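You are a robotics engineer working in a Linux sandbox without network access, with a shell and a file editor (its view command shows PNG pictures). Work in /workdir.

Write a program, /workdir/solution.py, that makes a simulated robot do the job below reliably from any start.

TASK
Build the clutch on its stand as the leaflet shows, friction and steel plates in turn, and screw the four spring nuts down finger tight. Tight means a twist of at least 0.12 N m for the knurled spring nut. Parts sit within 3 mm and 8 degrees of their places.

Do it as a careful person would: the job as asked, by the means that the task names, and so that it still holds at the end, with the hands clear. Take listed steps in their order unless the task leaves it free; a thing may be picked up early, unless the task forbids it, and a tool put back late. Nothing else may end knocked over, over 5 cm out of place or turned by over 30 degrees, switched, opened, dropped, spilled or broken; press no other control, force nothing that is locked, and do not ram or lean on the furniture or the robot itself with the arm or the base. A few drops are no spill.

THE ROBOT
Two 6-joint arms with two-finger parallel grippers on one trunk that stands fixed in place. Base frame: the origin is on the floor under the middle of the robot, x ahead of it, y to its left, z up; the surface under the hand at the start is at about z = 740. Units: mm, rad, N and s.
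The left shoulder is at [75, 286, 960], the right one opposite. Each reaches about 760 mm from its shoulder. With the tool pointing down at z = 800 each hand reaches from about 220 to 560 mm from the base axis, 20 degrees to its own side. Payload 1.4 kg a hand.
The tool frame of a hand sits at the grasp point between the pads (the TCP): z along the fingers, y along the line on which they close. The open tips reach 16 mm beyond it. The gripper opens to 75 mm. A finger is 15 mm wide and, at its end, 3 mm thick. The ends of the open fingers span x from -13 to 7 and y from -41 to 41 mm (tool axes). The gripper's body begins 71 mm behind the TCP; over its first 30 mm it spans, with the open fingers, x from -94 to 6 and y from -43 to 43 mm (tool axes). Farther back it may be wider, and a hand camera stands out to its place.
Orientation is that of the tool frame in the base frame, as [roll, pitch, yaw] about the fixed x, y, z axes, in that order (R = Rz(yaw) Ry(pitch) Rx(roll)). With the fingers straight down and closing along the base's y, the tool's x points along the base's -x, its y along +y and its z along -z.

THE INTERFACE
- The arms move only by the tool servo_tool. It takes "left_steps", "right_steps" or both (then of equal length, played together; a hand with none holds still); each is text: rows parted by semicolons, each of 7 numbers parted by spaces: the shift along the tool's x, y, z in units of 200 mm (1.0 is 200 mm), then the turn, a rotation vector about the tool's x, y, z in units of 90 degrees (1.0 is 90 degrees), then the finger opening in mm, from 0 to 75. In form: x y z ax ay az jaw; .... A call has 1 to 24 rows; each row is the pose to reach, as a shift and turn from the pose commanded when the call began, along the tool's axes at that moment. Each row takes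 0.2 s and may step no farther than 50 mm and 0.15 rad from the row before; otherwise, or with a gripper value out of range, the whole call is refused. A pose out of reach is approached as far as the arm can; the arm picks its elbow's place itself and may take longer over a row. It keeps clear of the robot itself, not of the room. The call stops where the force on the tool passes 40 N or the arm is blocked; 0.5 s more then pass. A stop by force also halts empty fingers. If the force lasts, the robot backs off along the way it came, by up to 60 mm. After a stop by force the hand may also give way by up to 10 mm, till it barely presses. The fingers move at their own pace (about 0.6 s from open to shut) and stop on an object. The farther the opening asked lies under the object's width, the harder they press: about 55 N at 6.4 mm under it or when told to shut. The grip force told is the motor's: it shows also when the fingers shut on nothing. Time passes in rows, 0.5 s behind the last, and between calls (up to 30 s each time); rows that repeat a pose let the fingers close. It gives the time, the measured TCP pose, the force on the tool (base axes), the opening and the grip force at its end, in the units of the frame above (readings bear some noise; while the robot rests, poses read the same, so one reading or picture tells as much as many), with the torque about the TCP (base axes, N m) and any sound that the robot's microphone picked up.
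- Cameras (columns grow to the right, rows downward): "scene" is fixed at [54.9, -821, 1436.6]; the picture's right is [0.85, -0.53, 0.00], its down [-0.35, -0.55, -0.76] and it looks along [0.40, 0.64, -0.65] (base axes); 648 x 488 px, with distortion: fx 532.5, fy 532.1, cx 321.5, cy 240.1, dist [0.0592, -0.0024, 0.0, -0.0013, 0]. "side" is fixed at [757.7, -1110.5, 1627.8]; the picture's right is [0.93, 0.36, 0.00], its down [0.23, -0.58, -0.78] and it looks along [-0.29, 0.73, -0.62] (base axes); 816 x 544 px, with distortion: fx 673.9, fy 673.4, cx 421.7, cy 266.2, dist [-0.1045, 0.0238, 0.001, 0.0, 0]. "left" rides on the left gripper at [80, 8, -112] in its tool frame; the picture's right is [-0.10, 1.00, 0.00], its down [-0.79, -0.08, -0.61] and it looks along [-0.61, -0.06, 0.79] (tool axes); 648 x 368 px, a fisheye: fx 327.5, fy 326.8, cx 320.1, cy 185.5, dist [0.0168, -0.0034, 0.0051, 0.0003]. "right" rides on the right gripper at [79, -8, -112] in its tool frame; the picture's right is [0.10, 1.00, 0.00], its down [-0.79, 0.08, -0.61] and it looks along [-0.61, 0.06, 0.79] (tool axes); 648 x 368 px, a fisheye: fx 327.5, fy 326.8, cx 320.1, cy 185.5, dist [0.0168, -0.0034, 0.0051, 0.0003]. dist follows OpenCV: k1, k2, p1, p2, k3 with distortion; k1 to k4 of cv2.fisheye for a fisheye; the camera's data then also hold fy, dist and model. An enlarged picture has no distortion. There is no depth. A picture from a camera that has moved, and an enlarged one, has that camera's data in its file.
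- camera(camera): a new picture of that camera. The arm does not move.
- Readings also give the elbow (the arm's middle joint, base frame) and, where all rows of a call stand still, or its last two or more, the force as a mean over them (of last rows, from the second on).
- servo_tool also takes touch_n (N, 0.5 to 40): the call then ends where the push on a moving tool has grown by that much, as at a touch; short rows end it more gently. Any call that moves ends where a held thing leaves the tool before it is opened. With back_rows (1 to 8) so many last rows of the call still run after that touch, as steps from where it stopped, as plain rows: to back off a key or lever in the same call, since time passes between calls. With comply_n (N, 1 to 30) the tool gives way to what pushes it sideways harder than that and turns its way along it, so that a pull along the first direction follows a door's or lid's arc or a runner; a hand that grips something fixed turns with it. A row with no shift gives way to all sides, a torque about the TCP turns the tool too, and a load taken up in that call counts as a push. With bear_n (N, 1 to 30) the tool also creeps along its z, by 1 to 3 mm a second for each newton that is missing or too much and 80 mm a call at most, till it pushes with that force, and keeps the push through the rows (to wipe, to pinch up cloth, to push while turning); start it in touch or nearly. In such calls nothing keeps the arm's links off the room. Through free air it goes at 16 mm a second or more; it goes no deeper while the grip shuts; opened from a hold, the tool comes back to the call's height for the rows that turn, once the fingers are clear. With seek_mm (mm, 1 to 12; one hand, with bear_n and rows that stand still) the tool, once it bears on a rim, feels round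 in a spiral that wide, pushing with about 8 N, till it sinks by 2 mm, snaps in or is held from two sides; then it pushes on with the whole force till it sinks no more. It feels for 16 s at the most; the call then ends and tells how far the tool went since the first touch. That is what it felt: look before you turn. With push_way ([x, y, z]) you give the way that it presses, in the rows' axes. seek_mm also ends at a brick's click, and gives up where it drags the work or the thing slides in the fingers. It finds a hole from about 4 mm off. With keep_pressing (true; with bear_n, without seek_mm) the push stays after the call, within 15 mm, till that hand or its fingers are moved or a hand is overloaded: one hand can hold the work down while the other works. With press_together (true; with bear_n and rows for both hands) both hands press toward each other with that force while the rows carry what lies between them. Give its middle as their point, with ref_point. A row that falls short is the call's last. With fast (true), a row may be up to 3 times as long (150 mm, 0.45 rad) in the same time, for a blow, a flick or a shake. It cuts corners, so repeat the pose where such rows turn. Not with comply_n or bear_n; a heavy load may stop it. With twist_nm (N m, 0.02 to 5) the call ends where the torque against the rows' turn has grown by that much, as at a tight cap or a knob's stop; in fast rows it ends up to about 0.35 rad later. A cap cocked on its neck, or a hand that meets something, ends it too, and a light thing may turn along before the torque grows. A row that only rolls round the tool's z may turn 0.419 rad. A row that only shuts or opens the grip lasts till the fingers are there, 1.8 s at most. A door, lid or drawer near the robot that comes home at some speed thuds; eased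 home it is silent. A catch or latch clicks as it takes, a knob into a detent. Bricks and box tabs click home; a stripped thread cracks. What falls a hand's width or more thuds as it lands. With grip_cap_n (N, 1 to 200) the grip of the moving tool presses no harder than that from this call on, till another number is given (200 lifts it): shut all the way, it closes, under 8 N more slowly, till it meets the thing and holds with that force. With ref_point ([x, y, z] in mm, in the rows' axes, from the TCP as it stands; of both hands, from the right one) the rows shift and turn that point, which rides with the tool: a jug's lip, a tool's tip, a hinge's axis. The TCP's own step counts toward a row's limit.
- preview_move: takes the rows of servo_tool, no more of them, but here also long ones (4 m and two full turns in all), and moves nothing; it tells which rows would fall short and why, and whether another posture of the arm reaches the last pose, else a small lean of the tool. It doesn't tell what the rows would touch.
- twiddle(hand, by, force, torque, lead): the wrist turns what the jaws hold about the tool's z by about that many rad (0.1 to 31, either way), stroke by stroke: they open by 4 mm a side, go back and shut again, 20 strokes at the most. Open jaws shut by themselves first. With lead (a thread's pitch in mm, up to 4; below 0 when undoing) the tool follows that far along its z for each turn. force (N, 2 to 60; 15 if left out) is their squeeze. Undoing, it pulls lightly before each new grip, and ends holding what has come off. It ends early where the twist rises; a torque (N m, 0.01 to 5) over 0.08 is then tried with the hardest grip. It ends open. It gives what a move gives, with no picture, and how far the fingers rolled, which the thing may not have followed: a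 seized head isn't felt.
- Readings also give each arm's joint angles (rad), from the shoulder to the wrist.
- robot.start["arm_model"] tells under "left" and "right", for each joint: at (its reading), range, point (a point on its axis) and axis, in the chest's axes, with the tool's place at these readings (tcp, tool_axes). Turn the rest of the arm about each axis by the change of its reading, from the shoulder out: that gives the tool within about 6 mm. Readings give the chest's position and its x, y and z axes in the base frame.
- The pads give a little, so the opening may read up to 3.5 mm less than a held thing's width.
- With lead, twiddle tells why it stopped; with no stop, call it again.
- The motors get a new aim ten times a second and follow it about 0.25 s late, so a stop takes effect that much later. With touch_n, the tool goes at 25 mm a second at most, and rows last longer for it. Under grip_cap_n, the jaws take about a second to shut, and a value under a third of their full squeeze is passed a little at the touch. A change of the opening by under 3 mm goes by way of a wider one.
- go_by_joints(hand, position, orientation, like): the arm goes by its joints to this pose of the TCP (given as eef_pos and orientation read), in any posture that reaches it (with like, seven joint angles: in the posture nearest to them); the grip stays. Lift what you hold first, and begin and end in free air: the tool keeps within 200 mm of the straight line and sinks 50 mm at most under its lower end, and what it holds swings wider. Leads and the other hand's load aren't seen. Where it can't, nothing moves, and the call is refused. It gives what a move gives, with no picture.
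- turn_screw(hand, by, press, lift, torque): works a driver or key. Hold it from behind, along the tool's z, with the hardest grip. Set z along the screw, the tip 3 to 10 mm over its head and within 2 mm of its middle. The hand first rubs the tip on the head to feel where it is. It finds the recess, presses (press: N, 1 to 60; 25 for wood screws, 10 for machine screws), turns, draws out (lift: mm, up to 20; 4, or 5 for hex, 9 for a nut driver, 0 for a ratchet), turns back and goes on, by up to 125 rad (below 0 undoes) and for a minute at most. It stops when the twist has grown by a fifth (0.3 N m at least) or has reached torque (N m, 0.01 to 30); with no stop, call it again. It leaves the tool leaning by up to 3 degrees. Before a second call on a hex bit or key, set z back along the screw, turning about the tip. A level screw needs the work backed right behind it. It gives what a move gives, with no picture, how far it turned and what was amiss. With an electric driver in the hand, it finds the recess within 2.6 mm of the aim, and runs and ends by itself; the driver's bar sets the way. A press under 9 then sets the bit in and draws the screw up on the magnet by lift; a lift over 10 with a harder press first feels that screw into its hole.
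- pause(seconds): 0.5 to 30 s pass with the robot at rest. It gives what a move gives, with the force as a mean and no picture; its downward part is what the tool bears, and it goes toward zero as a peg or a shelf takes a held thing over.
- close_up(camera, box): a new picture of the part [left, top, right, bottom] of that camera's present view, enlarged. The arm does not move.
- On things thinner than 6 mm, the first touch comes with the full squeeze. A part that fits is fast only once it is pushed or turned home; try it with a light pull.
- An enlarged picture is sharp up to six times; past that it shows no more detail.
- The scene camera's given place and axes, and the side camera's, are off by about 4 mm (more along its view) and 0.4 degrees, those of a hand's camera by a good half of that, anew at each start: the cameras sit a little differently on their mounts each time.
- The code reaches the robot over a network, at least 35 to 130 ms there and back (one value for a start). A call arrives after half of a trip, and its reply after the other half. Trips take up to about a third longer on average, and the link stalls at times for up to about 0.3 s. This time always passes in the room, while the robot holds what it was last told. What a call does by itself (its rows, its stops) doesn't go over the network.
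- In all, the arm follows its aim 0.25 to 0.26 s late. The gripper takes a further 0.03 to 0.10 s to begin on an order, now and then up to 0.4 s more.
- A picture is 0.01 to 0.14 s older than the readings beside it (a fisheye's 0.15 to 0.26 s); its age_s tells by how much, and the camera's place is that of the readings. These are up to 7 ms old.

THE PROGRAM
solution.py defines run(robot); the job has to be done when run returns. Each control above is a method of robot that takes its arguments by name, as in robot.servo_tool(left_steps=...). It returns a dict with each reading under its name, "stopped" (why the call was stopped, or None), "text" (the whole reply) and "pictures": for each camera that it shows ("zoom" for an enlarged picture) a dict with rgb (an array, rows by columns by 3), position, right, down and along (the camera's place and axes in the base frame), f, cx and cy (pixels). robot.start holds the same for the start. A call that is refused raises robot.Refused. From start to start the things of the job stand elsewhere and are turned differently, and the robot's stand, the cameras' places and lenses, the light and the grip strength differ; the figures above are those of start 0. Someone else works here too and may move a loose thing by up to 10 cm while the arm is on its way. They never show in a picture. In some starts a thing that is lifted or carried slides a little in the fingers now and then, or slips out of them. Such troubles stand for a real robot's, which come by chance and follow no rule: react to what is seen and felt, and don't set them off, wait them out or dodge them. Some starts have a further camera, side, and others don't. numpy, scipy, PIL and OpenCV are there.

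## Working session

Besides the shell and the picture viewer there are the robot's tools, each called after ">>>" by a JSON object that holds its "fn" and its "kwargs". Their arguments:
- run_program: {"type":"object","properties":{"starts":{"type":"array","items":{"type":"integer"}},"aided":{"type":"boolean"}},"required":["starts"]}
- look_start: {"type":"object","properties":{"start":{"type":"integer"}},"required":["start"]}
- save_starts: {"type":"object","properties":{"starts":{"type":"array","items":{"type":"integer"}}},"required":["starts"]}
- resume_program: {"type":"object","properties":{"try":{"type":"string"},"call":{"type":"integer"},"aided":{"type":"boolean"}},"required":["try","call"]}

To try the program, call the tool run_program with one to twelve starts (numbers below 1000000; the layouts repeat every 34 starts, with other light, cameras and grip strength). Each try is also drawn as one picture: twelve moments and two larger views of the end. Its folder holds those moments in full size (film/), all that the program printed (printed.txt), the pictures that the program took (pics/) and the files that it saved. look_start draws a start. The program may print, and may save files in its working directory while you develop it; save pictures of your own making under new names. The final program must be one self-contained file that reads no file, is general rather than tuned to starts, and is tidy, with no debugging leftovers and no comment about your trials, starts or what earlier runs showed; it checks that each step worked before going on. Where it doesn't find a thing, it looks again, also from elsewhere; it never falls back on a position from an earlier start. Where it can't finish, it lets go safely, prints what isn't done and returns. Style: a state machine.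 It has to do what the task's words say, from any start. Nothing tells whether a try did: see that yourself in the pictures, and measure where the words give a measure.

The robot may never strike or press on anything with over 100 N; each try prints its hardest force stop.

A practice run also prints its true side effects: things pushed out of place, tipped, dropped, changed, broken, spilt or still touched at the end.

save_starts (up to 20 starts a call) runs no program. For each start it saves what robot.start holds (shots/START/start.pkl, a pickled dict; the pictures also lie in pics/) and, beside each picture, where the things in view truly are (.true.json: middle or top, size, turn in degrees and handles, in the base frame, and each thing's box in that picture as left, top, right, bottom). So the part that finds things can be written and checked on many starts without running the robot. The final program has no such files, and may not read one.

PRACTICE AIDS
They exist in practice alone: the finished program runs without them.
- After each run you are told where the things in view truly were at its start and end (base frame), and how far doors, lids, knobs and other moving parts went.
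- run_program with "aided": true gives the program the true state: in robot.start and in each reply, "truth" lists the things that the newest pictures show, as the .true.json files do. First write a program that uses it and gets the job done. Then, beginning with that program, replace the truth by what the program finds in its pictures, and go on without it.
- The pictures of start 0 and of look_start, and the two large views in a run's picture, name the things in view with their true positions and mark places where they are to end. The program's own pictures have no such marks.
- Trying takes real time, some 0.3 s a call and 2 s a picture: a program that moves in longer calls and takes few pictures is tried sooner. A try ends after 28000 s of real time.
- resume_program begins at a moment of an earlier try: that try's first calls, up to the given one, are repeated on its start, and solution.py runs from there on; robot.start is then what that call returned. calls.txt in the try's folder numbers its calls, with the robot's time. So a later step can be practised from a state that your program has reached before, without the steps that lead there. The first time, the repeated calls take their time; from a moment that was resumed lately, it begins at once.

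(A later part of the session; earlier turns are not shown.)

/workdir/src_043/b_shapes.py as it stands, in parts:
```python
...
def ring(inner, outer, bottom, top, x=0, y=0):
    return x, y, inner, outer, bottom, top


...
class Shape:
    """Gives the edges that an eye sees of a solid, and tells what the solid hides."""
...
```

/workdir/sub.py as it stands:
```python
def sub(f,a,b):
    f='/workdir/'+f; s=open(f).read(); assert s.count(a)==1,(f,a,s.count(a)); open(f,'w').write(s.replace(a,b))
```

```bash
cd /workdir && cat src/b_shapes.py && cat exp/log.py exp/dev.py exp/x.py; diff src_043/b_shapes.py src/b_shapes.py; ls -d src_*
```

```text
# ---------------------------------------------------------------------------
# Shapes: what each thing looks like, as rings and convex blocks about its z.
# ---------------------------------------------------------------------------

def ring(inner, outer, bottom, top, x=0, y=0):
    return x, y, inner, outer, bottom, top


def tube(inner, outer, bottom, top, chamfer, countersink):
    """Two rings that make one with its outer and inner rims broken."""
    low = max(chamfer, countersink)
    return [ring(inner, outer, bottom + low, top - low), ring(inner + countersink, outer - chamfer, bottom, top)]


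def block(*layers):
    """Corners of a convex block from its rectangles (z, x from, x to, half width in y)."""
    return np.array([(x, y, z) for z, x0, x1, w in layers for x in (x0, x1) for y in (-w, w)], float)


def cuboid(x, y, half_x, half_y, bottom, top):
    return block(*[(z, x - half_x, x + half_x, half_y) for z in (bottom, top)]) + y * EY


def around(count, corners, first=0):
    return [carry(spin(first + 360 * k / count), corners) for k in range(count)]


def alone(shape):
    return [(shape, ORIGIN)]


class Shape:
    """Gives the edges that an eye sees of a solid, and tells what the solid hides."""

    SKIN = 0.15

    def __init__(self, rings=(), blocks=(), circles=(), lines=(), spacing=2.0):
        self.rings, self.spacing = np.array(rings, float).reshape(-1, 6), spacing
        circles, lines, faces = list(circles), list(lines), []
        for x, y, inner, outer, bottom, top in self.rings:
            circles += [(x, y, r, z) for r in (inner, outer) if r for z in (bottom, top)]
        for corners in blocks:
            hull = ConvexHull(corners)
            faces.append(np.unique(hull.equations.round(5), axis=0))
            for i, j in np.ndindex(hull.neighbors.shape):
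                k = hull.neighbors[i, j]
                if k > i and hull.equations[i, :3] @ hull.equations[k, :3] < 0.97:
                    lines.append(corners[np.delete(hull.simplices[i], j)])
        most = max(map(len, faces), default=1)
        self.faces = np.array([np.resize(f, (most, 4)) for f in faces]).reshape(-1, most, 4)
        pieces = [self.circle(*c) for c in circles] + [self.line(*ends) for ends in lines]
        self.creases = np.vstack(pieces)

    def circle(self, x, y, radius, z):
        a = np.linspace(0, 2 * np.pi, int(2 * np.pi * radius / self.spacing) + 4, endpoint=False)
        c, s, o = np.cos(a), np.sin(a), 0 * a
        return np.c_[x + radius * c, y + radius * s, z + o, -s, c, o]

    def line(self, a, b):
        a, b = np.array(a, float), np.array(b, float)
        count = int(round(norm(b - a) / self.spacing))
        along = (np.arange(count)[:, None] + 0.5) / max(count, 1)
        return np.c_[a + along * (b - a), np.tile(unit(b - a), (count, 1))]

    def edges(self, eye):
        """Points and tangents of the edges in view of the eye, in the shape's frame."""
        pieces = [self.creases]
        for x, y, _, radius, bottom, top in self.rings:
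            dx, dy = eye[:2] - (x, y)
            if np.hypot(dx, dy) > 1.05 * radius:
                for side in (-1, 1):
                    a = np.arctan2(dy, dx) + side * np.arccos(radius / np.hypot(dx, dy))
                    foot = x + radius * np.cos(a), y + radius * np.sin(a)
                    pieces.append(self.line((*foot, bottom), (*foot, top)))
        edges = np.vstack(pieces)
        edges = edges[~self.hides(eye, edges[:, :3])]
        return edges[:, :3], edges[:, 3:]

    def hides(self, eye, points, skin=SKIN):
        """Which points the solid, shrunk by skin, hides from the eye."""
        way = eye - points + 1e-7
        x, y, inner, outer, bottom, top = self.rings.T[..., None]
        px, py, flat = points[:, 0] - x, points[:, 1] - y, (way[:, :2] ** 2).sum(1)
        nearest = -(px * way[:, 0] + py * way[:, 1]) / flat
        miss = px ** 2 + py ** 2 - nearest ** 2 * flat
        wall = np.sqrt(np.maximum((outer - skin) ** 2 - miss, 0) / flat)
        bore = np.sqrt(np.maximum((inner > 0) * (inner + skin) ** 2 - miss, 0) / flat)
        a, b = (bottom + skin - points[:, 2]) / way[:, 2], (top - skin - points[:, 2]) / way[:, 2]
        enter = np.maximum(np.maximum(np.minimum(a, b), nearest - wall), 0)
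        leave = np.minimum(np.minimum(np.maximum(a, b), nearest + wall), 1)
        hidden = ((leave > enter) & ((enter < nearest - bore) | (leave > nearest + bore))).any(0)
        if len(self.faces):
            rate = self.faces[..., :3] @ way.T
            cross = -(self.faces[..., :3] @ points.T + self.faces[..., 3:] + skin) / rate
            enter = np.where(rate < 0, cross, 0).max(1)
            hidden |= (np.where(rate > 0, cross, 1).min(1) > np.maximum(enter, 0)).any(0)
        return hidden


class Coil:
    """Gives the edges that an eye sees of a wire wound about z, whose heights are given after so many turns."""

    def __init__(self, radius, wire, turns, heights):
        t = np.linspace(0, turns[-1], 240)
        self.core = np.c_[radius * np.cos(2 * np.pi * t), radius * np.sin(2 * np.pi * t), np.interp(t, turns, heights)]
        self.wire, self.along = wire, unit(np.gradient(self.core, axis=0))

    def edges(self, eye):
        side = self.wire * unit(np.cross(self.along, eye - self.core))
        points = np.vstack([self.core + side, self.core - side])
        to_core = self.core - points[:, None]
        ahead = (to_core @ unit(eye - points)[..., None])[..., 0]
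        seen = ~((ahead > 1.5 * self.wire) & ((to_core ** 2).sum(2) - ahead ** 2 < 1.1 * self.wire ** 2)).any(1)
        return points[seen], np.vstack([self.along] * 2)[seen]


def finger_shape():
    """The finger on the tool's +y side as the hand camera sees it, with its pad at y = 0."""
    layers = [(15.5, -2.25, 6, 2.55), (13, -7.25, 6.5, 2.75), (0, -19, 6.5, 5), (-12, -25.5, 6.5, 7),
              (-30, -38.5, 6.5, 14.5), (-48, -50.5, 6.5, 22)]
    corners = [np.array([(x, y, z) for x in (x0, x1) for y in (0, t)], float) for z, x0, x1, t in layers]
    pairs = list(zip(corners, corners[1:]))
    shape = Shape(blocks=[np.vstack(pair) for pair in pairs], spacing=1)
    lines = [(a[3], b[3]) for a, b in pairs] + [(a[0], b[0]) for a, b in pairs[:4]]
    lines += [corners[0][ends] for ends in ([2, 3], [0, 2], [0, 1])]
    shape.creases = np.vstack([shape.line(*ends) for ends in lines])
    return shape


def basket_shape():
    def half(side):
        layers = (8.1, 0, 0), (26.5, 0, 0), (29, 2.5, 1.5)
        return np.array([(x, side * y, z) for z, cut, thin in layers for x, y in (
            (51.4 + thin, 0), (55.15, 0), (49.7 + thin + cut / 5, 13.4 - cut), (53.15 + cut / 5, 14.1 - cut))])
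    rivets = [(33.1 * np.cos(a), 33.1 * np.sin(a), 4, 8.6) for a in np.arange(8) * np.pi / 4]
    return Shape([ring(13.5, 58.8, 0, 5.3), ring(13.5, 16, 5.3, 18.3), ring(16, 54.9, 5.3, 8.1)],
                 around(8, half(1), 22.5) + around(8, half(-1), 22.5), rivets, spacing=2.5)


def hub_shape():
    posts = [ring(0, *size, *post) for post in POSTS for size in ((4.5, 16.5, 40.75), (3, 42.25, 52.25))]
    teeth = around(12, block((3.75, 33, 38.3, 3.75), (14.75, 33, 38.3, 3.75), (18.5, 33, 35, 0.3)))
    square = around(4, [(6.5, -6.5, 16.5), (6.5, 6.5, 16.5)])
    return Shape([ring(0, 49.75, 0, 3.75), ring(32, 34, 3.75, 18.5), ring(0, 32, 3.75, 16.5)] + posts,
                 teeth, lines=square, spacing=2.5)


def steel_plate_shape():
    tooth = block(*[(z, x, x, half) for x, half in ((36.4, 4.4), (39.7, 5)) for z in (0, 1.6)])
    shape = Shape([ring(39.4, 49.3, 0, 1.6)], around(12, tooth, 15))
    x, y = shape.creases[:, :2].T
    seams = (abs(np.hypot(x, y) - 39.6) < 0.45) & (abs(wrap(np.arctan2(y, x) / DEG, 30)) > 7.7)
    shape.creases = shape.creases[~seams]
    return shape


def pressure_plate_shape():
    return Shape([ring(9, 49.2, 0, 7), ring(14.9, 17.4, 7, 16.9), ring(9, 14.9, 7, 12.1)],
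                 around(4, block((7, 30.1, 46.4, 1.25), (8.2, 30.1, 46.4, 1.25))),
                 [(*post, 5.3, 7) for post in POSTS])


class Kind:
    """A sort of part. Its origin is the middle of its underside.

    period: the turn in degrees after which it looks alike, 0 if it is round.
    grip: its width between the pads, the height of the pinch, and how far the fingertips
    reach below the pinch. bulk: rings that enclose it. detail: its shape from close by.
    turns: those about its axis that are hard to tell apart.
    """

    def __init__(self, name, shape, period, grip, bulk=None, detail=None, turns=(0,)):
        self.name, self.shape, self.period = name, shape, period
        self.detail, self.turns = alone(detail or shape), turns
        self.width, self.pinch, self.reach = grip
        self.bulk = shape.rings * (1, 1, 0, 1, 1, 1) if bulk is None else np.array(bulk, float)
        self.radius, self.height = self.bulk[:, 3].max(), self.bulk[:, 5].max()
        self.large = self.radius > 30
        self.grain = 1 if self.large else 0.5
        self.skin = np.vstack([hoop(r, z, 16) + (x, y, 0) for x, y, _, r, *ends in self.bulk[:3]
                               for z in np.linspace(*ends, 2 if self.large else 5)])


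POSTS = [(18.75, 18.75), (18.75, -18.75), (-18.75, 18.75), (-18.75, -18.75)]
PITCH = 1    # of the studs on the hub's posts
FLUTES = 24  # round a nut
PIN_STEM = 11.1
FINGER = finger_shape()
PALM = Shape(blocks=[block((-100, -94, 10, 75), (-53, -94, 10, 75))])
SHELF = 0, 0, 164, 434, 798, 860  # the robot's own shelf, on which its arms stand, in its base frame
TRUNK = Shape(blocks=[cuboid(*np.add(SHELF, (0, 0, 6, 6, 0, 0)))], spacing=100)
STAND = Shape(
    [ring(0, 20.8, 0, 10), ring(0, 8.4, 10, 29.7)],
    [block((-12, -60.65, 60.65, 60.65), (0, -59.85, 59.85, 59.85)),
     block((29.7, -5.9, 5.9, 5.9), (38.6, -5.9, 5.9, 5.9), (42.5, -3.1, 3.1, 3.1))],
    spacing=3)

# The stand's board, with the rails, pegs and block that are made to hold the parts.
BOARD_TOP, TABLE_TOP, RAIL_TOP = -16, -26, -9.5
BOARD = -65.5, 0, 161, 440, TABLE_TOP, BOARD_TOP
BLOCK = -188, -112.5, 14.5, 14.5, BOARD_TOP, -3
RAILS = [(x, y + side, 51, 3.2, BOARD_TOP, RAIL_TOP) for side in (-26, 26)
         for x, y in ((14.5, 215), (14.5, 360), (-142.5, 360), (14.5, -360), (-142.5, -360))]
PEGS = [ring(0, 4, BOARD_TOP, RAIL_TOP, -120, y) for y in (-66.5, -22, 22, 66.5)]
PEDESTAL = -187.5, 112.5, 11.3, 11.3, BOARD_TOP, -9
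TRAY = Shape(PEGS, [cuboid(*box) for box in [BOARD, BLOCK] + RAILS], [(*BLOCK[:2], 6, BLOCK[5])], spacing=3)

BUSH = Kind("bush", Shape(tube(8.9, 12.06, 0, 18.1, 1, 0.7), spacing=1), 0, (24, 11, 6))
BASKET = Kind("basket", basket_shape(), 45, (32, 15, 4.5),
              [ring(0, 58.5, 0, 6.5), ring(0, 16, 0, 18.3), ring(51, 55.2, 0, 29)])
WASHER = Kind("thrust washer", Shape([ring(8.95, 15.6, 0, 1.85)], spacing=1), 0, (31.5, 1, 4))
HUB = Kind("hub", hub_shape(), 90, (62, 34, 9),
           [ring(0, 49.75, 0, 3.75), ring(0, 38.3, 0, 18.5)]
           + [ring(0, radius, 0, top, *post) for post in POSTS for radius, top in ((4.5, 41), (3, 52.5))])
FRICTION_PLATE = Kind(
    "friction plate", Shape([ring(39.8, 49.5, 0, 3)], around(8, block((0.7, 48.5, 54.9, 6), (2.5, 48.5, 54.9, 6)))),
    45, (9.75, 1.5, 4.5), [ring(39.8, 55, 0, 3)])
STEEL_PLATE = Kind("steel plate", steel_plate_shape(), 30, (13, 0.8, 4.2), [ring(36.3, 49.5, 0, 2)], turns=(0, 15))
PRESSURE_PLATE = Kind("pressure plate", pressure_plate_shape(), 90, (35, 14.5, 4.5),
                      [ring(0, 49.5, 0, 6), ring(0, 17.5, 0, 17)])
BEARING = Kind(
    "release bearing",
    Shape(tube(6.05, 14, 0, 8, 0.35, 0.4), circles=[(0, 0, r, z) for r in (8.25, 12) for z in (0, 8)], spacing=1),
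    0, (28, 6, 3.5))
SPRING = Kind("spring", Shape([ring(5.4, 7.2, 0.8, 19.2)], spacing=0.8), 0, (14.6, 10.5, 5.5), [ring(0, 7.3, 0, 20)],
              Coil(6.37, 0.87, (0, 0.3, 5.3, 5.65), (1.05, 1.05, 19, 19)), range(0, 360, 30))
NUT = Kind("spring nut", Shape([ring(2.9, 7.92, 0, 10.3), ring(2.9, 7.32, 1, 10.9)], spacing=0.8), 0, (16, 7, 4.5))
PIN = Kind("lifter pin", Shape([ring(0, 5.4, 1, PIN_STEM), ring(0, 9, PIN_STEM, 19.05)], spacing=0.8), 0, (18, 16, 4),
           [ring(0, 5.8, 0, PIN_STEM), ring(0, 9, PIN_STEM, 19.3)])
PLATES = FRICTION_PLATE, STEEL_PLATE
LARGE = (BASKET, HUB, PRESSURE_PLATE) + PLATES
ALIKE = BUSH, WASHER, BEARING, SPRING  # at both ends


def fingers(opening):
    side = pose(EY * opening / 2)
    return [(FINGER, side), (FINGER, np.diag([1.0, -1, 1, 1]) @ side)]


# ----- development only: logging, snapshots, resuming -----
import json,glob
NAMES={'bronze bush':BUSH,'clutch basket':BASKET,'thrust washer':WASHER,'clutch hub':HUB,'friction plate':FRICTION_PLATE,'steel plate':STEEL_PLATE,'pressure plate':PRESSURE_PLATE,'release bearing':BEARING,'clutch spring':SPRING,'lifter pin':PIN,'knurled spring nut':NUT}
import builtins
def print(*a,**k):
    with open('log.txt','a') as f: builtins.print(*a,file=f)
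    if isinstance(a[0],str) and a[0].startswith(('END','Not fitted','The clutch')): builtins.print(*a)
class G: job=None; t0=time.time(); S=None; last=99; stop=None
def caller(skip=('home','see_clutch','held_at','w')):
    import sys
    f=sys._getframe(2); out=[]
    while f and len(out)<2:
        if f.f_code.co_name not in skip and not f.f_code.co_name.startswith('<'): out.append(f.f_code.co_name)
        f=f.f_back
    return '<'.join(out)
def true_of(kind,near,r=60):
    T=G.job.robot.truth
    if not T: return ''
    for t in T:
        if G.S is None and t['name']=='thrust washer': G.S=np.array([t['centre'][0]+187,t['centre'][1]-112,766.]); G.job.S=G.S
    if G.S is None: return ''
    c=[(np.array(t['centre'])-G.S,t) for t in T if NAMES.get(t['name']) is kind]
    c=sorted([x for x in c if norm(x[0]-near)<r],key=lambda x:norm(x[0]-near))[:1]
    return ' '.join('TRUE %s y%.0f t%.0f'%(p-EZ*kind.height/2,t['yaw'],t['tilt']) for p,t in c)
_look=Arm.look
def w(self,*a):
    v=_look(self,*a); j=G.job
    if j is not None:
        v.n=j.robot.n; p=j.robot.last['pictures']['zoom']
        cv2.imwrite('L%04d.jpg'%v.n,p['rgb'][...,::-1],[cv2.IMWRITE_JPEG_QUALITY,96,cv2.IMWRITE_JPEG_SAMPLING_FACTOR,cv2.IMWRITE_JPEG_SAMPLING_FACTOR_444])
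        pickle.dump(dict(f=v.f,cx=v.centre[0],cy=v.centre[1],eye=v.eye,tool=self.tool,frame=self.frame,opening=self.opening,who=caller(),side=self.side,gains=self.gains,
            held=j.held and (j.held.kind.name,j.hold),built=[(q.kind.name,q.T) for q in j.room.built],loose=[(q.kind.name,q.T,q.match) for q in j.room.loose],leaflet=j.room.leaflet,truth=j.robot.truth,args=a),open('L%04d.pk'%v.n,'wb'))
    return v
Arm.look=w
_register=register
def w(view,*a,**k):
    C,f=_register(view,*a,**k); j=G.job; s=''
    if j.held: T=C@j.arm.tool@j.hold; s='held %s %s'%(T[:3,3],true_of(j.held.kind,T[:3,3]))
    print('   L%d %s m=%.2f n=%d'%(view.n,caller(),f.match,f.count),step_to(pose(a[1]),f.T)/[1,1,1,DEG,DEG,DEG],s); return C,f
register=w
def wrapm(cls,name,after):
    old=getattr(cls,name)
    def w(self,*a,**k):
        before=dict(hold=getattr(self,'hold',None),T=[p.T for p in G.job.room.built]); r=old(self,*a,**k); after(self,r,before,*a,**k); return r
    setattr(cls,name,w)
def pp(p): return '%s%s t%.0f y%.0f m%.2f'%(p.kind.name.replace(' ','_'),p.middle.round(),tilt_of(p.T),yaw_of(p.T) if p.upright else p.heading,p.match)
wrapm(Fitter,'see_hold',lambda s,r,b:print('   L%d hold'%s.robot.n,step_to(s.arm.tool@b['hold'],s.held.T)/[1,1,1,DEG,DEG,DEG],'tilt %.1f open %.1f sq %.0f'%(tilt_of(s.held.T),s.arm.opening,s.arm.squeeze),true_of(s.held.kind,s.held.T[:3,3])))
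wrapm(Fitter,'see_site',lambda s,r,b,*a:s.room.fitted(BASKET) and print('   mate',*['%s %s %s'%(m.name[:6],show(p.T)[[0,1,5]],true_of(m,EZ*30)[5:]) for m in (BASKET,HUB,BEARING) for p in s.room.fitted(m)]))
_locate=locate
def w(view,*a,**k):
    f=_locate(view,*a,**k)
    if caller().startswith('home_on_part'): print('   L%d part m=%.2f n=%d'%(view.n,f.match,f.count),step_to(a[1],f.T)[:3])
    return f
locate=w
_recognise=recognise
def w(view,room,part,*a):
    s=_recognise(view,room,part,*a); print('   L%d seen'%view.n,s and pp(s),s and s.middle-part.middle); return s
recognise=w
wrapm(Fitter,'has_slid',lambda s,r,b,v:r and print('   SLID'))
wrapm(Fitter,'line_up',lambda s,r,b,goal,*a:print('   lined up',goal[:3,3],step_to(goal,s.arm.tool@s.hold)/[1,1,1,DEG,DEG,DEG]))
wrapm(Arm,'lower',lambda s,r,b,T:print('   lower left',(s.tool-T)[:3,3],s.force))
wrapm(Arm,'sink',lambda s,r,b,h:print('   sink left %.1f'%r,s.force))
wrapm(Fitter,'stroke',lambda s,r,b,start,post,angle,jaw,*a,**k:print('   stroke jaw %.0f'%jaw,r,'yaw %.0f of %.0f..%.0f'%(hand_yaw(s.arm.tool),hand_yaw(start),hand_yaw(start)-angle),(s.arm.tool-nut_pose(post,hand_yaw(s.arm.tool),hand_tilt(start)))[:3,3],'open %.1f sq %.0f tz %.2f'%(s.arm.opening,s.arm.squeeze,s.arm.torque[2]),s.arm.force,[l for l in s.robot.last['text'].split('\n') if 'sound' in l] or ''))
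wrapm(Job,'notice',lambda s,r,b,v:print('   L%d found'%v.n,'; '.join(pp(p) for p in r)))
_let_go=Fitter.let_go
def w(s,gap):
    T=s.arm.tool@s.hold; print('   let go at',T[:3,3],'tilt %.0f'%tilt_of(T),s.arm.force); _let_go(s,gap)
Fitter.let_go=w
_find_placed=find_placed
def w(view,step,seat,u):
    f=_find_placed(view,step,seat,u); print('   L%d placed m=%.2f n=%d'%(view.n,f.match,f.count),step_to(seat,f.T)/[1,1,1,DEG,DEG,DEG],true_of(step.kind,f.T[:3,3]+EZ*step.kind.height/2,30)); return f
find_placed=w
def drive(j,state):
    G.job=j; G.S=getattr(j,'S',None)
    while state is not State.DONE:
        j.n=j.robot.n; j.state=state.name; dump(j,'s%04d_%s.pkl'%(j.n,state.name))
        if len(j.room.built)>=G.last or G.stop and G.stop(j,state): print('STOP'); break
        extra=''
        if state in(State.LOOK,State.PICK):
            p=j.plan; T=p.part.T@p.grasp.local; extra='%s %s r%.0f yaw %.0f tilt %.0f w%.0f%s %s'%(p.arm.side,pp(p.part),p.rating,hand_yaw(T),hand_tilt(T),p.grasp.width,' stage' if p.spot is not None else '',true_of(p.part.kind,p.part.middle,25))
        print('[%d] t%.0f w%.0f #%d %s'%(j.n,j.robot.t,time.time()-G.t0,len(j.room.built),state.name),extra,flush=True)
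        was=state; state=j.advance(state)
        if was is State.SURVEY: print('   known','; '.join(pp(p) for p in j.room.loose),'leaflet',show(j.room.leaflet[0])[[0,1,5]],round(j.room.leaflet[1]))
        if was is State.PREPARE: print('   calib',show(inv(j.room.trunk)),len(j.sightings),[a.offsets/DEG for a in j.arms])
    print('END built %d calls %d t %.0f wall %.0f cpu %.0f'%(len(j.room.built),j.robot.n,j.robot.t,time.time()-G.t0,time.process_time()))
def resume(robot,run,call):
    path=sorted(glob.glob('/workdir/runs/%03d_*/s%04d_*.pkl'%(run,call)),key=os.path.getmtime)[0] if isinstance(run,int) else sorted(glob.glob('/workdir/runs/%s/s%04d_*.pkl'%(run,call)),key=os.path.getmtime)[0]
    robot=Rec(robot,call); j=load(open(path,'rb').read(),robot); G.job=j; G.S=getattr(j,'S',None); return j,State[j.state]
def run(robot):
    robot=Rec(robot); G.t0=time.time(); drive(Job(robot),State.PREPARE)


import pickle,os,base64,zlib,io,time
np.set_printoptions(precision=1,suppress=True,linewidth=220)
class Rec:
    """logs calls; n counts them as calls.txt does"""
    def __init__(s,r,n=0): s.r=r; s.start=r.start; s.Refused=r.Refused; s.n=n; s.t=0; s.truth=r.start.get('truth'); s.log=[]
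    def __getattr__(s,name):
        if name.startswith('__'): raise AttributeError
        def call(**kw):
            r=getattr(s.r,name)(**kw); s.n+=1; s.t=r.get('t',s.t); s.last=r
            if r.get('pictures') and r.get('truth'): s.truth=r['truth']
            if r.get('stopped'): print('  [%d] stopped:'%s.n,r['stopped'])
            return r
        return call
def dump(job,name):
    rob=job.robot
    class P(pickle.Pickler):
        def persistent_id(s,o):
            if o is rob: return 'robot'
            if isinstance(o,(Kind,Shape)): return [k for k,v in globals().items() if v is o][0]
            if isinstance(o,type) and o.__name__ in globals() and o.__module__==Kind.__module__: return o.__name__
    b=io.BytesIO(); P(b,2).dump(job); open(name,'wb').write(b.getvalue())
def load(data,robot):
    class U(pickle.Unpickler):
        def persistent_load(s,k): return robot if k=='robot' else globals()[k]
    return U(io.BytesIO(data)).load()
def overlay(view,items,name):
    im=np.clip(view.rgb*1.2,0,255).astype(np.uint8)
    for body,T in items:
        P,px,n=view.outline(body,T)
        if not len(P): continue
        off,st=view.nearest_edges(px,n,2)
        for u,o,s in zip(px,off,st):
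            x,y=np.round(u).astype(int); im[y:y+2,x:x+2]=(0,255,0) if s>0 and abs(o)<1.0 else (255,0,255)
    cv2.imwrite(name+'.jpg',im[...,::-1])
def show(T): return step_to(np.eye(4),T)/[1,1,1,DEG,DEG,DEG]

def run(robot):
    robot=Rec(robot); j=Job(robot); G.job=j
    w=[t for t in robot.truth if t['name']=='thrust washer'][0]['centre']; S=np.array([w[0]+187,w[1]-112,766.])
    room=j.room
    for a in j.arms: a.frame=a.calibrated=room.trunk=pose(-S)
    j.use(j.left); j.use(j.right); arm=j.arm
    for post in ((-17,20),(20,17),(-20,-17)):
        post=np.array([*post,68.])
        ways=[(tilt,*sweep(room,arm,post,tilt)) for tilt in range(0,41,10)]
        tilt,first,last=max(ways,key=lambda w:w[1]-w[2]-w[0]/2); angle=first-last
        tool=nut_pose(post,(first+last)/2,tilt); j.go(raised(tool,30),25); arm.settle(raised(tool,30),tries=1); arm.settle(raised(tool,16),(1.5,2),tries=2); arm.settle(tool,(1.2,1.5),tries=3)
        start=nut_pose(post,first,tilt)
        def err(): return (arm.tool-nut_pose(post,hand_yaw(arm.tool),tilt))[:3,3]
        out='tilt %d angle %d settled %s'%(tilt,angle,err())
        for k in range(4):
            behind=wrap(hand_yaw(start)-hand_yaw(arm.tool))
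            back,forth=arm.arc(turned(start,-behind,post),post,behind,17),arm.arc(start,post,-angle,17)
            rest=(back[-1]+forth[0])/2
            arm.move([arm.aim]+back[1:]+[rest,rest],fast=True); zs=[err()[2]]; xy=[norm(err()[:2])]
            for piece in ([forth[1:]] if k<3 else [[q] for q in forth[1:]]):
                arm.send(piece+piece[-1:],fast=True); zs.append(err()[2]); xy.append(norm(err()[:2]))
            out+=' | z %s'%np.array(zs)+(' xy %s'%np.array(xy))*(k in(0,3))
        builtins.print(out)
        arm.glide(raised(arm.tool,30))
src_039
src_040
src_043
src_v1
```

```bash
cd /workdir && cat src/f_finding.py | sed -n 1,360p
```

```text
# ---------------------------------------------------------------------------
# Finding things: the board, the leaflet and the loose parts in a picture.
# ---------------------------------------------------------------------------

UNSEEN_LEAFLET = pose((115, 0, TABLE_TOP)), 440  # where it may be, at the worst
COLOURS = [NUT], [SPRING, BUSH], [BEARING], [PIN, WASHER]  # small parts that are blue, yellow, red and dark


def register(view, body, pivot, doubt, span, grain=0.8, least=0.2):
    """Corrects the view's camera pose by a body whose place is known. Tells the correction and the fit."""
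    fit = locate(view, [(shape, pose(-pivot) @ T) for shape, T in body], pose(pivot), doubt, span, grain=grain, tries=3)
    correction = pose(pivot) @ inv(fit.T) if fit.match > least else ORIGIN
    view.eye = correction @ view.eye
    view.hand = [(shape, correction @ T) for shape, T in view.hand]
    view.blockers = [(shape, correction @ T) for shape, T in view.blockers]
    return correction, fit


def tints(rgb):
    """The logarithms of red to green and of blue to green, and of green."""
    red, green, blue = np.moveaxis(np.log(rgb + 4), -1, 0)
    return red - green, blue - green, green


def colour_cast(view, stand):
    """How much redder and bluer than it is the picture shows the board's wood about the stand, as logarithms."""
    points = carry(stand, hoop(92, BOARD_TOP))
    points = points[view.shows(points, [(STAND, stand)])]
    red, blue, _ = np.median(tints(view.sample(view.rgb, view.project(points)[None])), axis=(1, 2))
    return np.array([red - 0.18, 0, blue + 0.3])


def from_above(view, xs, ys, z):
    """The picture laid out on a level grid, and where the grid is in sight."""
    points = np.stack(np.broadcast_arrays(xs[:, None], ys, z), -1)
    flat = points.reshape(-1, 3)
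    return view.sample(view.rgb, view.project(flat).reshape(len(xs), -1, 2)), view.shows(flat).reshape(len(xs), -1)


def find_leaflet(views):
    """The pose of the middle of the leaflet's foot and half its width, from where table turns to paper."""
    xs, ys, feet = np.arange(98.0, 280, 2), np.arange(-450.0, 450, 6), []
    for view in views:
        rgb, seen = from_above(view, xs, ys, TABLE_TOP)
        red, blue, level = tints(rgb)
        grey = seen & (abs(red) < 0.13) & (abs(blue) < 0.15)
        step = grey[6:] & grey[:-6] & (level[6:] - level[:-6] > 0.25)
        feet += [(xs[column.argmax() + 5], y) for column, y in zip(step.T, ys) if column.any()]
    if len(feet) < 20:
        return None
    feet = np.array(feet)
    lines = [carry(spin(-yaw), np.c_[feet, 0 * feet[:, 0]]) for yaw in range(-30, 31)]
    votes = np.array([(abs(p[:, :1] - xs) < 3.5).sum(0) for p in lines])
    k, column = np.unravel_index(votes.argmax(), votes.shape)
    x, y, _ = lines[k][abs(lines[k][:, 0] - xs[column]) < 5].T
    ends = np.percentile(y, (2, 98))
    return spin(k - 30) @ pose((np.median(x) - 2, ends.mean(), TABLE_TOP)), np.ptp(ends) / 2 + 30


def on_bench(room, point):
    behind, aside = room.behind_leaflet(point) if room.leaflet else (-1, 0)
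    return beside(BOARD, point) < 110 and point[0] > BOARD[0] - BOARD[2] - 55 and (behind < 4 or aside > 0)


def circles(view, room):
    """Places where the picture shows a circle as big as one of the large parts."""
    xs, ys, z = np.arange(-340.0, 240, 2), np.arange(-560.0, 560, 2), BOARD_TOP + 6
    rgb, seen = from_above(view, xs, ys, z)
    tone = 8 * np.sqrt(rgb + 6)
    gx, gy = cv2.Sobel(tone, -1, 0, 1) / 4, cv2.Sobel(tone, -1, 1, 0) / 4
    slope = np.sqrt((gx ** 2 + gy ** 2).sum(2))
    weight = cv2.erode(seen.astype(np.float32), None) / (slope + 1) / (slope + 12)
    dx, dy = np.mgrid[-32:33, -32:33] * 2.0
    angle, score = 2 * np.arctan2(dy, dx), 0
    for radius in (49.5, 58):
        band = np.exp(-0.5 * ((np.hypot(dx, dy) - radius) / 1.8) ** 2)
        parts = ((gx ** 2 - gy ** 2, np.cos(angle)), (2 * gx * gy, np.sin(angle)))
        score = np.maximum(score, sum(cv2.filter2D(g.sum(2) * weight, -1, band * k / band.sum()) for g, k in parts))
    rows, columns = np.nonzero((score == cv2.dilate(score, np.ones((41, 41)))) & (score > 0.2))
    places = [np.array([xs[i], ys[j], z]) for i, j in zip(rows, columns)]
    return [place for place in places if on_bench(room, place) and norm(place[:2]) > 70]


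def woody(view, T, radius):
    """Whether a circle about the pose T is brown rather than grey; None if it is hidden."""
    points = carry(T, hoop(radius, 3))
    points = points[view.shows(points)]
    if len(points) < 12:
        return None
    red, blue, _ = tints(view.sample(view.rgb, view.project(points)[None]))
    return bool(np.median(red - blue) > 0.25)


def looks_like(view, part):
    """Whether the part's rim has the colour of its kind, and its middle is solid or open as it should be."""
    rim, middle = woody(view, part.T, 44), woody(view, part.T, 24)
    if part.kind in PLATES:
        return rim is (part.kind is FRICTION_PLATE) and (middle or beside(BOARD, part.middle) > -25)
    return rim is middle is False


def large_parts(view, room):
    parts = []
    for place in circles(view, room):
        rough = []
        for kind in LARGE:
            guess = pose((*place[:2], floor_at(place) + 5 * (kind in PLATES)))
            fits = scan(view, alone(kind.shape), [guess @ spin(a) for a in range(0, kind.period, 5)], 22, 1.5)
            rough += [Part(kind, fit.T, fit.match) for fit in fits[:1] if looks_like(view, Part(kind, fit.T))]
        found = []
        for part in sorted(rough, key=lambda part: -part.match)[:2]:
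            expected = rested(view, part, floor_at(part.middle) + 5 * (part.kind in PLATES))
            fit = locate(view, alone(part.kind.shape), expected, [5, 5, 4, 1, 1, 5], 5, (-3, 3, 15), 1, 4)
            found.append(Part(part.kind, levelled(fit.T), fit.match))
        if found and best_of(found).match > 0.28:
            parts.append(best_of(found))
    return parts


def fallen_part(view, room, kind):
    """A large part that has come to lie askew, or on top of other things; if the picture shows one."""
    def unknown(fit):
        place = fit.T[:3, 3]
        return (on_bench(room, place) and TABLE_TOP - 5 < place[2] < (80 if norm(place[:2]) < 100 else 35)
                and all(norm((place - part.T[:3, 3])[:2]) > 10 for part in room.loose + room.built if part.kind.large))

    rings = alone(Shape([ring for ring in kind.shape.rings if not ring[0]], spacing=3))
    leans = [ORIGIN] + [pose(R=rot(carry(spin(way), tilt * DEG * EX)))
                        for tilt in (9, 18, 27) for way in range(0, 360, 45)]
    rough = []
    for pixel in view.size * np.array([(x, y) for x in (0.17, 0.5, 0.83) for y in (0.15, 0.45)]):
        guesses = [pose(view.at_height(pixel, z)[0]) @ lean for z in range(-10, 60, 15) for lean in leans]
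        span = view.size[0] / 6 / view.scale(guesses[0][:3, 3])
        rough += [fit for fit in scan(view, rings, guesses, span, 1.5, 2) if unknown(fit)][:4]
    rough = [refine(view, rings, fit.T, fit.T, [8, 8, 8, 6, 6, 0.1], (7, 5, 3, 2)) for fit in rough]
    parts = []
    for start in sorted(filter(unknown, rough), key=lambda fit: -fit.match)[:4]:
        fit = locate(view, alone(kind.shape), start.T, [3, 3, 1.4, 3, 3, 5], 2, range(0, kind.period, 3), 1)
        rests = -4 < room.space(fit.T, kind.shape.creases[:, :3])[0] < 5
        if unknown(fit) and rests and fit.count > 120 and woody(view, fit.T, 44) is (kind is FRICTION_PLATE):
            parts.append(Part(kind, fit.T, fit.match, fallen=True))
    return [part for part in sorted(parts, key=lambda part: -part.match)[:1] if part.match > 0.48]


def rested(view, part, floor):
    """The part's pose after sliding along the line of sight till its lowest point is at floor."""
    sight = part.middle - view.eye[:3, 3]
    return pose(sight * (floor - part.skin[:, 2].min()) / sight[2]) @ part.T


def steadied(view, kind, T, expected):
    """Slides a small part, whose distance a picture tells poorly, along the line of sight toward its expected place."""
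    if kind.large:
        return T
    middle = Part(kind, T).middle
    sight = unit(middle - view.eye[:3, 3])
    slide = (Part(kind, expected).middle - middle)[:2] @ sight[:2] / (sight[:2] @ sight[:2] + 0.15)
    return pose(np.clip(slide, -4, 4) * sight) @ T


def flipped(kind, T):
    return T @ pose(EZ * kind.height, np.diag([1.0, -1, -1]))


def knurl(view, T):
    """How much plainer a nut's flutes are at the top of pose T than at its foot. Its true foot is smooth."""
    eye = carry(inv(T), view.eye[:3, 3])
    a = np.arctan2(eye[1], eye[0]) + np.arange(-52, 53, 1.5) * DEG
    wave, depths = np.hanning(len(a) - 1) * np.exp(1j * FLUTES * a[1:]), []
    for heights in (np.arange(8.9, 10.7, 0.25), np.arange(0.25, 2.1, 0.25)):
        points = np.stack(np.broadcast_arrays(7.9 * np.cos(a), 7.9 * np.sin(a), heights[:, None]), -1).reshape(-1, 3)
        tone = view.sample(view.tone, view.project(carry(T, points)).reshape(len(heights), -1, 2))
        depths.append(norm(wave @ np.diff(tone, axis=1), axis=1).mean() + 1)
    return np.log(depths[0] / depths[1])


def attitudes(room, kind, view, pixel, close):
    """The ways in which a small part at a pixel may rest, more finely if seen close: kind, pose, doubt, handicap."""
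    pace, leans = (10, (26, 34, 42)) if close else (20, (35,))
    ways = [(0, 0, 0.5, 0)] + [(0, 180, 0.5, 0)] * (kind not in ALIKE)
    if kind is not WASHER:
        ways += [(yaw, 76 if kind is PIN else 90, 1, 0.02) for yaw in range(0, 180 if kind in ALIKE else 360, pace)]
    if kind is not PIN:
        ways += [(yaw, tilt, 8, 0.04) for yaw in range(0, 360, 2 * pace) for tilt in leans]
    floors = {floor for floor in [TABLE_TOP, BOARD_TOP, PEDESTAL[5], 0] + [top for _, top in room.decks]
              for place in (view.at_height(pixel, floor + up)[0] for up in (2, 7, 12)) for leaning in (False, True)
              if on_bench(room, place) and room.support(kind, place, leaning) == floor}
    for yaw, tilt, lean, handicap in ways:
        centred = spin(yaw) @ pose(R=rot(EY * tilt * DEG)) @ pose(-EZ * kind.height / 2)
        for floor in floors:
            T = pose(view.at_height(pixel, floor - carry(centred, kind.skin)[:, 2].min())[0]) @ centred
            if room.support(kind, Part(kind, T).middle, lean > 1) == floor:
                unpropped = lean > 1 and room.space(T, kind.skin, floor)[0] > 5
                yield kind, T, [6, 6, 1.5, lean, lean, 10], handicap + 0.1 * unpropped


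class Patches:
    """Where a picture has the colour of a kind of small part, apart from the fingers and from other things."""

    def __init__(self, view, kind, others, scale):
        self.view, self.scale, self.close = view, scale, scale > 3
        self.free = ~self.covered([carry(T, shape.creases[:, :3]) for shape, T in view.hand[:2]], 1.5)
        if kind in (BEARING, PIN, WASHER):
            lid = [part.skin for part in others if part.kind is PRESSURE_PLATE and part.on_stand]
            taken = self.covered([part.skin for part in others] + [cuboid(*Room.BASE), cuboid(*BLOCK)], 3)
            small = self.covered([part.skin for part in others if not part.kind.large], 1)
            self.free &= ~taken | self.covered(lid, 0) & ~small
        else:
            alike = next(kinds for kinds in COLOURS if kind in kinds)
            self.free &= ~self.covered([part.skin for part in others if part.kind in alike], 3)
        mask = cv2.morphologyEx((self.coloured(kind) & self.free).astype(np.uint8), cv2.MORPH_CLOSE, self.disc(1.2))
        cv2.drawContours(mask, cv2.findContours(mask, cv2.RETR_EXTERNAL, cv2.CHAIN_APPROX_SIMPLE)[0], -1, 1, -1)
        count, labels = cv2.connectedComponents(self.opened(mask))
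        self.blobs = [labels == k for k in range(1, count)]

    def disc(self, radius):
        return cv2.getStructuringElement(cv2.MORPH_ELLIPSE, (2 * int(radius * self.scale) + 1,) * 2)

    def opened(self, mask):
        return cv2.morphologyEx(mask.astype(np.uint8), cv2.MORPH_OPEN, self.disc(3.5))

    def covered(self, solids, margin):
        mask = sum(map(self.view.silhouette, solids), np.zeros(self.view.size[::-1], np.uint8))
        return cv2.dilate(mask, self.disc(margin)) > 0

    def coloured(self, kind):
        red, blue, level = tints(self.view.rgb)
        if kind is NUT:
            return blue - red > 0.55
        if kind in (SPRING, BUSH):
            pixels = np.indices(self.view.size).T.reshape(-1, 2)
            wood = np.any([beside(BOARD, self.view.at_height(pixels, z)) < 6 for z in (RAIL_TOP, TABLE_TOP)], 0)
            return (blue < np.where(wood.reshape(blue.shape), -0.6, -0.35)) & (red < 0.35 - blue / 5)
        if kind is BEARING:
            return (red > 0.36) & (blue > -0.7) & (red + blue / 2 > 0.2)
        small = cv2.resize((level * 40).astype(np.uint8), None, fx=0.25, fy=0.25, interpolation=cv2.INTER_AREA)
        shade = cv2.resize(cv2.medianBlur(small, 2 * int(7 * self.scale) + 1), tuple(self.view.size)) / 40 - level
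        return (shade > 0.9) | (shade > 0.4) & (red < 0.1) & (blue > -0.12)

    def overlap(self, part, blob):
        """How well the part accounts for the blob, from 0 to 1. Of the bearing only the nearer seal has colour."""
        eye, skin = self.view.eye[:3, 3], part.skin
        if part.kind is BEARING:
            near = BEARING.height * (carry(inv(part.T), eye)[2] > 4)
            skin = carry(part.T, hoop(12, near))
        hidden = TRAY.hides(eye, skin + 2 * EZ)
        hull, slack = self.view.silhouette(skin if hidden.all() else skin[~hidden]) & self.free, 10 * self.scale ** 2
        return ((hull & blob).sum() + slack) / ((hull | blob).sum() + 2 * slack)

    def explain(self, blob, guesses, span=7, share=0.5):
        """The small part that best accounts for the edges and, for a share of its rating, for the blob."""
        def rated(kind, fit, handicap):
            return Part(kind, fit.T, (1 - share) * fit.match + share * self.overlap(Part(kind, fit.T), blob) - handicap)

        view, rough, parts = self.view, [], []
        for kind, expected, doubt, handicap in guesses:
            fits = scan(view, alone(kind.shape), [expected], span, 0.5, 3 if self.close else 1)
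            if fits:
                rough.append((best_of(rated(kind, fit, handicap) for fit in fits), expected, doubt, handicap))
        rough.sort(key=lambda guess: -guess[0].match)
        for part, expected, doubt, handicap in rough[:5] + [guess for guess in rough[5:] if guess[3] <= 0]:
            kind = part.kind
            fit = refine(view, alone(kind.shape), part.T, expected, doubt, (9, 6, 4, 3, 2) if self.close else (5, 3, 2))
            if kind is SPRING and self.close:
                coil = (scan(view, kind.detail, [fit.T @ spin(turn) for turn in kind.turns], 1, 0.3) or [fit])[0].T
                expected = expected @ spin(yaw_of(inv(expected) @ coil))
                fit = refine(view, kind.detail, coil, expected, doubt, (5, 4, 3, 2))
            parts.append(rated(kind, fit, handicap))
        return best_of(parts) if parts else None


def middle_of(blob):
    return np.argwhere(blob).mean(0)[::-1]


def small_parts(view, room, large):
    scale, parts = view.scale(view.at_height(view.size * (0.5, 0.3), BOARD_TOP)[0]), []
    for kinds in COLOURS:
        patches = Patches(view, kinds[0], room.built + large + parts, scale)
        for blob in patches.blobs:
            while blob.any():
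                place = view.at_height(middle_of(blob), BOARD_TOP)[0]
                if not 90 < blob.sum() / view.scale(place) ** 2 < 1800:
                    break
                ways = [way for kind in kinds for way in attitudes(room, kind, view, middle_of(blob), patches.close)]
                part = patches.explain(blob, ways)
                if part is None or part.match < 0.35 or not view.silhouette(part.skin)[blob].any():
                    break
                if part.kind is NUT and patches.close and knurl(view, part.T) < 0:
                    part.T = flipped(NUT, part.T)
                parts.append(part)
                blob = patches.opened(blob & ~view.silhouette(part.skin)) > 0
    return parts


def recognise(view, room, part, span, anyhow):
    """A small part as a close picture shows it near its place: resting as was thought, or else anyhow."""
    kind, others, scale = part.kind, copy(room), 5
    others.loose = [other for other in room.loose if other is not part]
    patches = Patches(view.shrunk(view.scale(part.middle) / scale), kind, others.built + others.loose, scale)
    small, doubt = patches.view, part.doubt(0.6 * span, 3, 1 if part.level else 6, 6)
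    pixel, blob = small.project(part.middle)[0], np.zeros_like(patches.free)
    nearest = min(patches.blobs, key=lambda blob: norm(middle_of(blob) - pixel), default=None)
    if nearest is not None and norm(middle_of(nearest) - pixel) < (span + kind.radius / 2) * scale:
        pixel, blob = middle_of(nearest), nearest
    guesses = [(kind, part.T, doubt, -0.02 * anyhow)]
    if anyhow and kind not in ALIKE:
        guesses.append((kind, flipped(kind, part.T), doubt, 0))
    if anyhow:
        guesses += attitudes(others, kind, small, pixel, True)
    seen = patches.explain(blob, guesses, span, 0.2)
    if seen is None or seen.match < 0.22:
        return None
    if kind is NUT and knurl(small, seen.T) < -0.3 * np.sign(seen.T[:3, 2] @ part.T[:3, 2]):
        seen.T = flipped(NUT, seen.T)
    seen.T = refine(view, kind.detail, seen.T, seen.T, seen.doubt(3, 2, 0.5, 1), (5, 3, 2)).T
    return seen


def has_colour(view, part):
    """The share of a small part's upper half, as far as it is in sight, that has the colour of its kind."""
    patches = Patches(view.shrunk(view.scale(part.middle) / 5), part.kind, [], 5)
    points = carry(part.T, np.vstack([hoop(0.8 * part.kind.radius, part.kind.height * up) for up in (0.6, 0.8, 1)]))
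    pixels = patches.view.project(points[view.shows(points)])
    return view.sample(1.0 * patches.coloured(part.kind), pixels[None]).mean() if len(pixels) > 10 else 1


def plain(view, part):
    """Whether the picture could not miss the part, were it there."""
    return view.scale(part.middle) > 2 and view.shows(part.skin).mean() > 0.8


def detect(view, room):
    """The loose parts in a picture. The less of a part is in sight, and the farther off, the less it counts."""
    view.neighbours = []
    large = large_parts(view, room)
    view.neighbours = room.fixture
    small = small_parts(view, room, large + [part for part in room.loose if part.kind.large and not plain(view, part)])
    view.neighbours = []
    for part in large + small:
        part.match *= (0.5 + view.shows(part.skin).mean() / 2) * min(1, view.scale(part.middle) / 1.4) ** 0.3
    return large + small


def distinct(parts):
    """The likeliest of the parts, such that no two are in one place."""
    def apart(one, other):
        distance = norm((one.middle - other.middle)[:2])
        if one.kind is not other.kind and (one.fallen or other.fallen):
            return distance > 10
        return (distance > 0.8 * (one.kind.radius + other.kind.radius)
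                or one.kind.large != other.kind.large and {one.kind, other.kind}.isdisjoint((PIN, BEARING)))

    kept = []
    for part in sorted(parts, key=lambda part: -part.match):
        if all(apart(part, other) for other in kept):
            kept.append(part)
    return kept
```

```bash
cd /workdir && cat src/e_room.py | sed -n 1,150p; grep -n "WASHER = " src_040/b_shapes.py src_039/b_shapes.py
```

```text
# ---------------------------------------------------------------------------
# The room: what stands where, and how much space it leaves the hand.
# ---------------------------------------------------------------------------

BLADE = np.array([(6.5, -60), (6, 15.5), (-4, 15.5), (-94, -42)])  # a finger's outline in the tool's x and z
HAND_BODY = np.array(  # points on the gripper's body, the camera and the wrist
    [(x, y, z) for x in (-94, -44, 8) for y in (-60, -30, 0, 30, 60) for z in (-55, -100)]
    + [(x, y, z) for x, z in ((45, -116), (88, -105), (102, -122), (85, -136)) for y in (-20, -7, 7, 20)]
    + [(-44 + 45 * np.cos(a), 45 * np.sin(a), z) for a in np.arange(6) * np.pi / 3 for z in (-150, -240)])


def pinch_point(tilt, reach):
    """The middle of the pads, in the tool's frame, at reach above their lowest point."""
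    height = BLADE @ -np.array([np.sin(tilt * DEG), np.cos(tilt * DEG)])
    low = height.argmin()
    sides = [np.arange(low, -1, -1), np.arange(low, len(BLADE))]
    x, z = np.mean([[np.interp(height[low] + reach, height[side], BLADE[side, k]) for k in (0, 1)]
                    for side in sides], axis=0)
    return np.array([x, 0, z])


def hand_points(opening):
    """Points on the whole hand, in the tool's frame."""
    along = np.array([0, 0.04, 0.08, 0.13, 0.2, 0.28, 0.36, 0.45, 0.55, 0.7, 0.85, 1])[:, None]
    x, z = np.vstack([BLADE[1] + along * (BLADE[0] - BLADE[1]), BLADE[2] + along * (BLADE[3] - BLADE[2]),
                      np.c_[np.zeros(7), np.linspace(15.5, -44, 7)]]).T
    back = np.interp(-z, [-15.5, 0, 12, 30, 48], [2.6, 5, 7, 14.5, 22])
    blades = [np.c_[x, side * (opening / 2 + y) + 0 * x, z] for side in (-1, 1) for y in (0, back)]
    return np.vstack(blades + [HAND_BODY])


def gap(aside, above):
    """The distance to a solid, from how far a point is beside it and above it. Below 0 is inside."""
    return np.hypot(np.maximum(aside, 0), np.maximum(above, 0)) + np.minimum(np.maximum(aside, above), 0)


def beside(box, points):
    return np.maximum(abs(points[..., 0] - box[0]) - box[2], abs(points[..., 1] - box[1]) - box[3])


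def floor_at(point):
    return BOARD_TOP if beside(BOARD, point) < 0 else TABLE_TOP


class Part:
    """match: how well a picture bore it out. fallen: whether it is a large part that lies askew or on others."""

    def __init__(self, kind, T, match=0.0, fallen=False):
        self.kind, self.T, self.match, self.fallen = kind, T, match, fallen

    @property
    def middle(self):
        return carry(self.T, EZ * self.kind.height / 2)

    @property
    def upright(self):
        return tilt_of(self.T) < 12

    @property
    def lean(self):
        """How far it is from standing as it should."""
        return min(tilt_of(self.T), 180 - tilt_of(self.T)) if self.kind in ALIKE else tilt_of(self.T)

    @property
    def level(self):
        """Whether it rests flat on an end or on its side, rather than leans."""
        return abs(wrap(tilt_of(self.T), 90)) < 15

    def doubt(self, level, height, lean, turn):
        """These doubts of its pose, for a fit. A round part that stands has no turn to doubt."""
        return [level, level, height, lean, lean, turn if self.kind.period or self.lean > 12 else 0.2]

    @property
    def heading(self):
        """The yaw of the axis of a part that lies or leans."""
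        return np.arctan2(self.T[1, 2], self.T[0, 2]) / DEG

    @property
    def on_stand(self):
        return norm(self.middle[:2]) < 58 and self.skin[:, 2].min() > 6

    @property
    def skin(self):
        return carry(self.T, self.kind.skin)

    def distance(self, points):
        x, y, z = carry(inv(self.T), points).T
        cx, cy, inner, outer, bottom, top = self.kind.bulk.T[..., None]
        radius = np.hypot(x - cx, y - cy)
        aside = np.maximum(radius - outer, np.where(inner > 0, inner - radius, -np.inf))
        return gap(aside, z - top if self.upright else np.maximum(z - top, bottom - z)).min(0)


class Room:
    """The bench and the parts: loose ones, and those built onto the stand."""

    BASE = 0, 0, 61, 61, BOARD_TOP, 0
    SHAFT = [ring(0, 20.8, 0, 10), ring(0, 8.4, 0, 42.5)]
    ROOMY = 25   # more clearance than this is of no account
    RESERVE = 9  # so much clearance from the robot's body counts for little, since the arm's aim leads the hand
    CRUISE = 45  # no loose part is taller, wherever it may have been put
    DETOURS = ([(up, 0) for up in (0, 20, 45, 75, 110, 150, 200)]
               + [(up, out) for out in (50, 110) for up in (30, 90, 160)])

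    def __init__(self):
        self.loose, self.built = [], []
        self.trunk = ORIGIN
        self.leaflet = None

    def fitted(self, kind):
        return [part for part in self.built if part.kind is kind]

    @property
    def astray(self):
        """The parts that are on the stand, but are not known to be in their seats."""
        return [part for part in self.loose if part.on_stand]

    @property
    def top(self):
        return max([self.SHAFT[1][5]] + [part.T[2, 3] + part.kind.height for part in self.built])

    @property
    def assembly(self):
        return alone(STAND) + [(part.kind.shape, part.T) for part in self.built]

    @property
    def fixture(self):
        return self.assembly + alone(TRAY)

    @property
    def decks(self):
        """The radius and the height of each round face of the clutch that a part could fall on."""
        return [(outer, part.T[2, 3] + top) for part in self.built
                for _, _, inner, outer, _, top in part.kind.bulk if outer > 12 and not inner]

    def support(self, kind, middle, leaning):
        """The height of what a small part with its middle there would rest on."""
        if beside(self.BASE, middle) < 0:
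            return max([0] + [top for radius, top in self.decks if norm(middle[:2]) < radius])
        if kind is WASHER and beside(PEDESTAL, middle) < 8:
            return PEDESTAL[5]
        return BOARD_TOP if beside(BOARD, middle) < (-2 if leaning else 3) else TABLE_TOP

    def behind_leaflet(self, points):
        """How far points lie behind the plane of the leaning leaflet, and how far beside it."""
        x, y, z = np.moveaxis(carry(inv(self.leaflet[0]), points), -1, 0)
        return x - 0.34 * z, abs(y) - self.leaflet[1]

src_040/b_shapes.py:214:WASHER = Kind("thrust washer", Shape([ring(9, 16, 0, 1.9)], spacing=1), 0, (32, 1, 4))
src_039/b_shapes.py:212:WASHER = Kind("thrust washer", Shape([ring(9, 16, 0, 1.9)], spacing=1), 0, (32, 1, 4))
```

```bash
cd /workdir && python3 - <<'E'
from sub import sub
sub('src/b_shapes.py','Shape([ring(8.95, 15.6, 0, 1.85)], spacing=1), 0, (31.5, 1, 4))','Shape([ring(9, 16, 0, 1.9)], spacing=1), 0, (32, 1, 4))')
E
cat lg; cat st; grep -n "SCREW" runs/043_35/log.txt | head; tail -n 130 runs/043_35/log.txt | cut -c1-190 | grep -v "mate\|see_site" | tail -n 100
```

```text
#!/bin/bash
# lg run from to [width]: log lines between calls, without the survey's
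python3 - "$@" <<'P'
import sys,re
run=sys.argv[1]; a=int(sys.argv[2]) if len(sys.argv)>2 else 0; b=int(sys.argv[3]) if len(sys.argv)>3 else 99999; W=int(sys.argv[4]) if len(sys.argv)>4 else 170
n=0; survey=False
for l in open('/workdir/runs/%s/log.txt'%run):
    m=re.match(r'\s*\[(\d+)\]|\s*L(\d+)',l)
    if m: n=int(m.group(1) or m.group(2))
    if l.startswith('['): survey='SURVEY' in l
    elif survey and l.startswith('   '): continue
    if 'CHOOSE' in l: continue
    if a<=n<=b: print(re.sub(r' +',' ',l.rstrip()).replace('[ ','[')[:W])
P
#!/bin/bash
# st runs...: only the troubles and the ends
for r in "$@"; do echo "== $r"; python3 - $r <<'P'
import sys,re
n='';out=[]
for l in open('/workdir/runs/%s/log.txt'%sys.argv[1]):
    if l.startswith('['): n=' '.join(l.split()[:1]+l.split()[3:4])
    if l.startswith('[') and 'STAGE' in l: out.append(n+' stage')
    elif 'stopped' in l and 'torque' not in l and 'stroke' not in l and '] stopped' not in l or 'SLID' in l or re.match('[A-Z]',l): out.append(n+' '+l.strip()[:75])
print('; '.join(out))
P
donegrep: runs/043_35/log.txt: No such file or directory
tail: cannot open 'runs/043_35/log.txt' for reading: No such file or directory
```

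```bash
cd /workdir && ls runs | tail -20; ls runs/043* -d; 
```

```text
040_start55
040_start63
040_start67
041_start67
042_start67
043_start34
043_start35
043_start36
043_start39
043_start41
043_start42
043_start43
043_start44
043_start49
043_start54
043_start63
043_start67
044_start35
044_start36
044_start44
runs/043_start34
runs/043_start35
runs/043_start36
runs/043_start39
runs/043_start41
runs/043_start42
runs/043_start43
runs/043_start44
runs/043_start49
runs/043_start54
runs/043_start63
runs/043_start67
```

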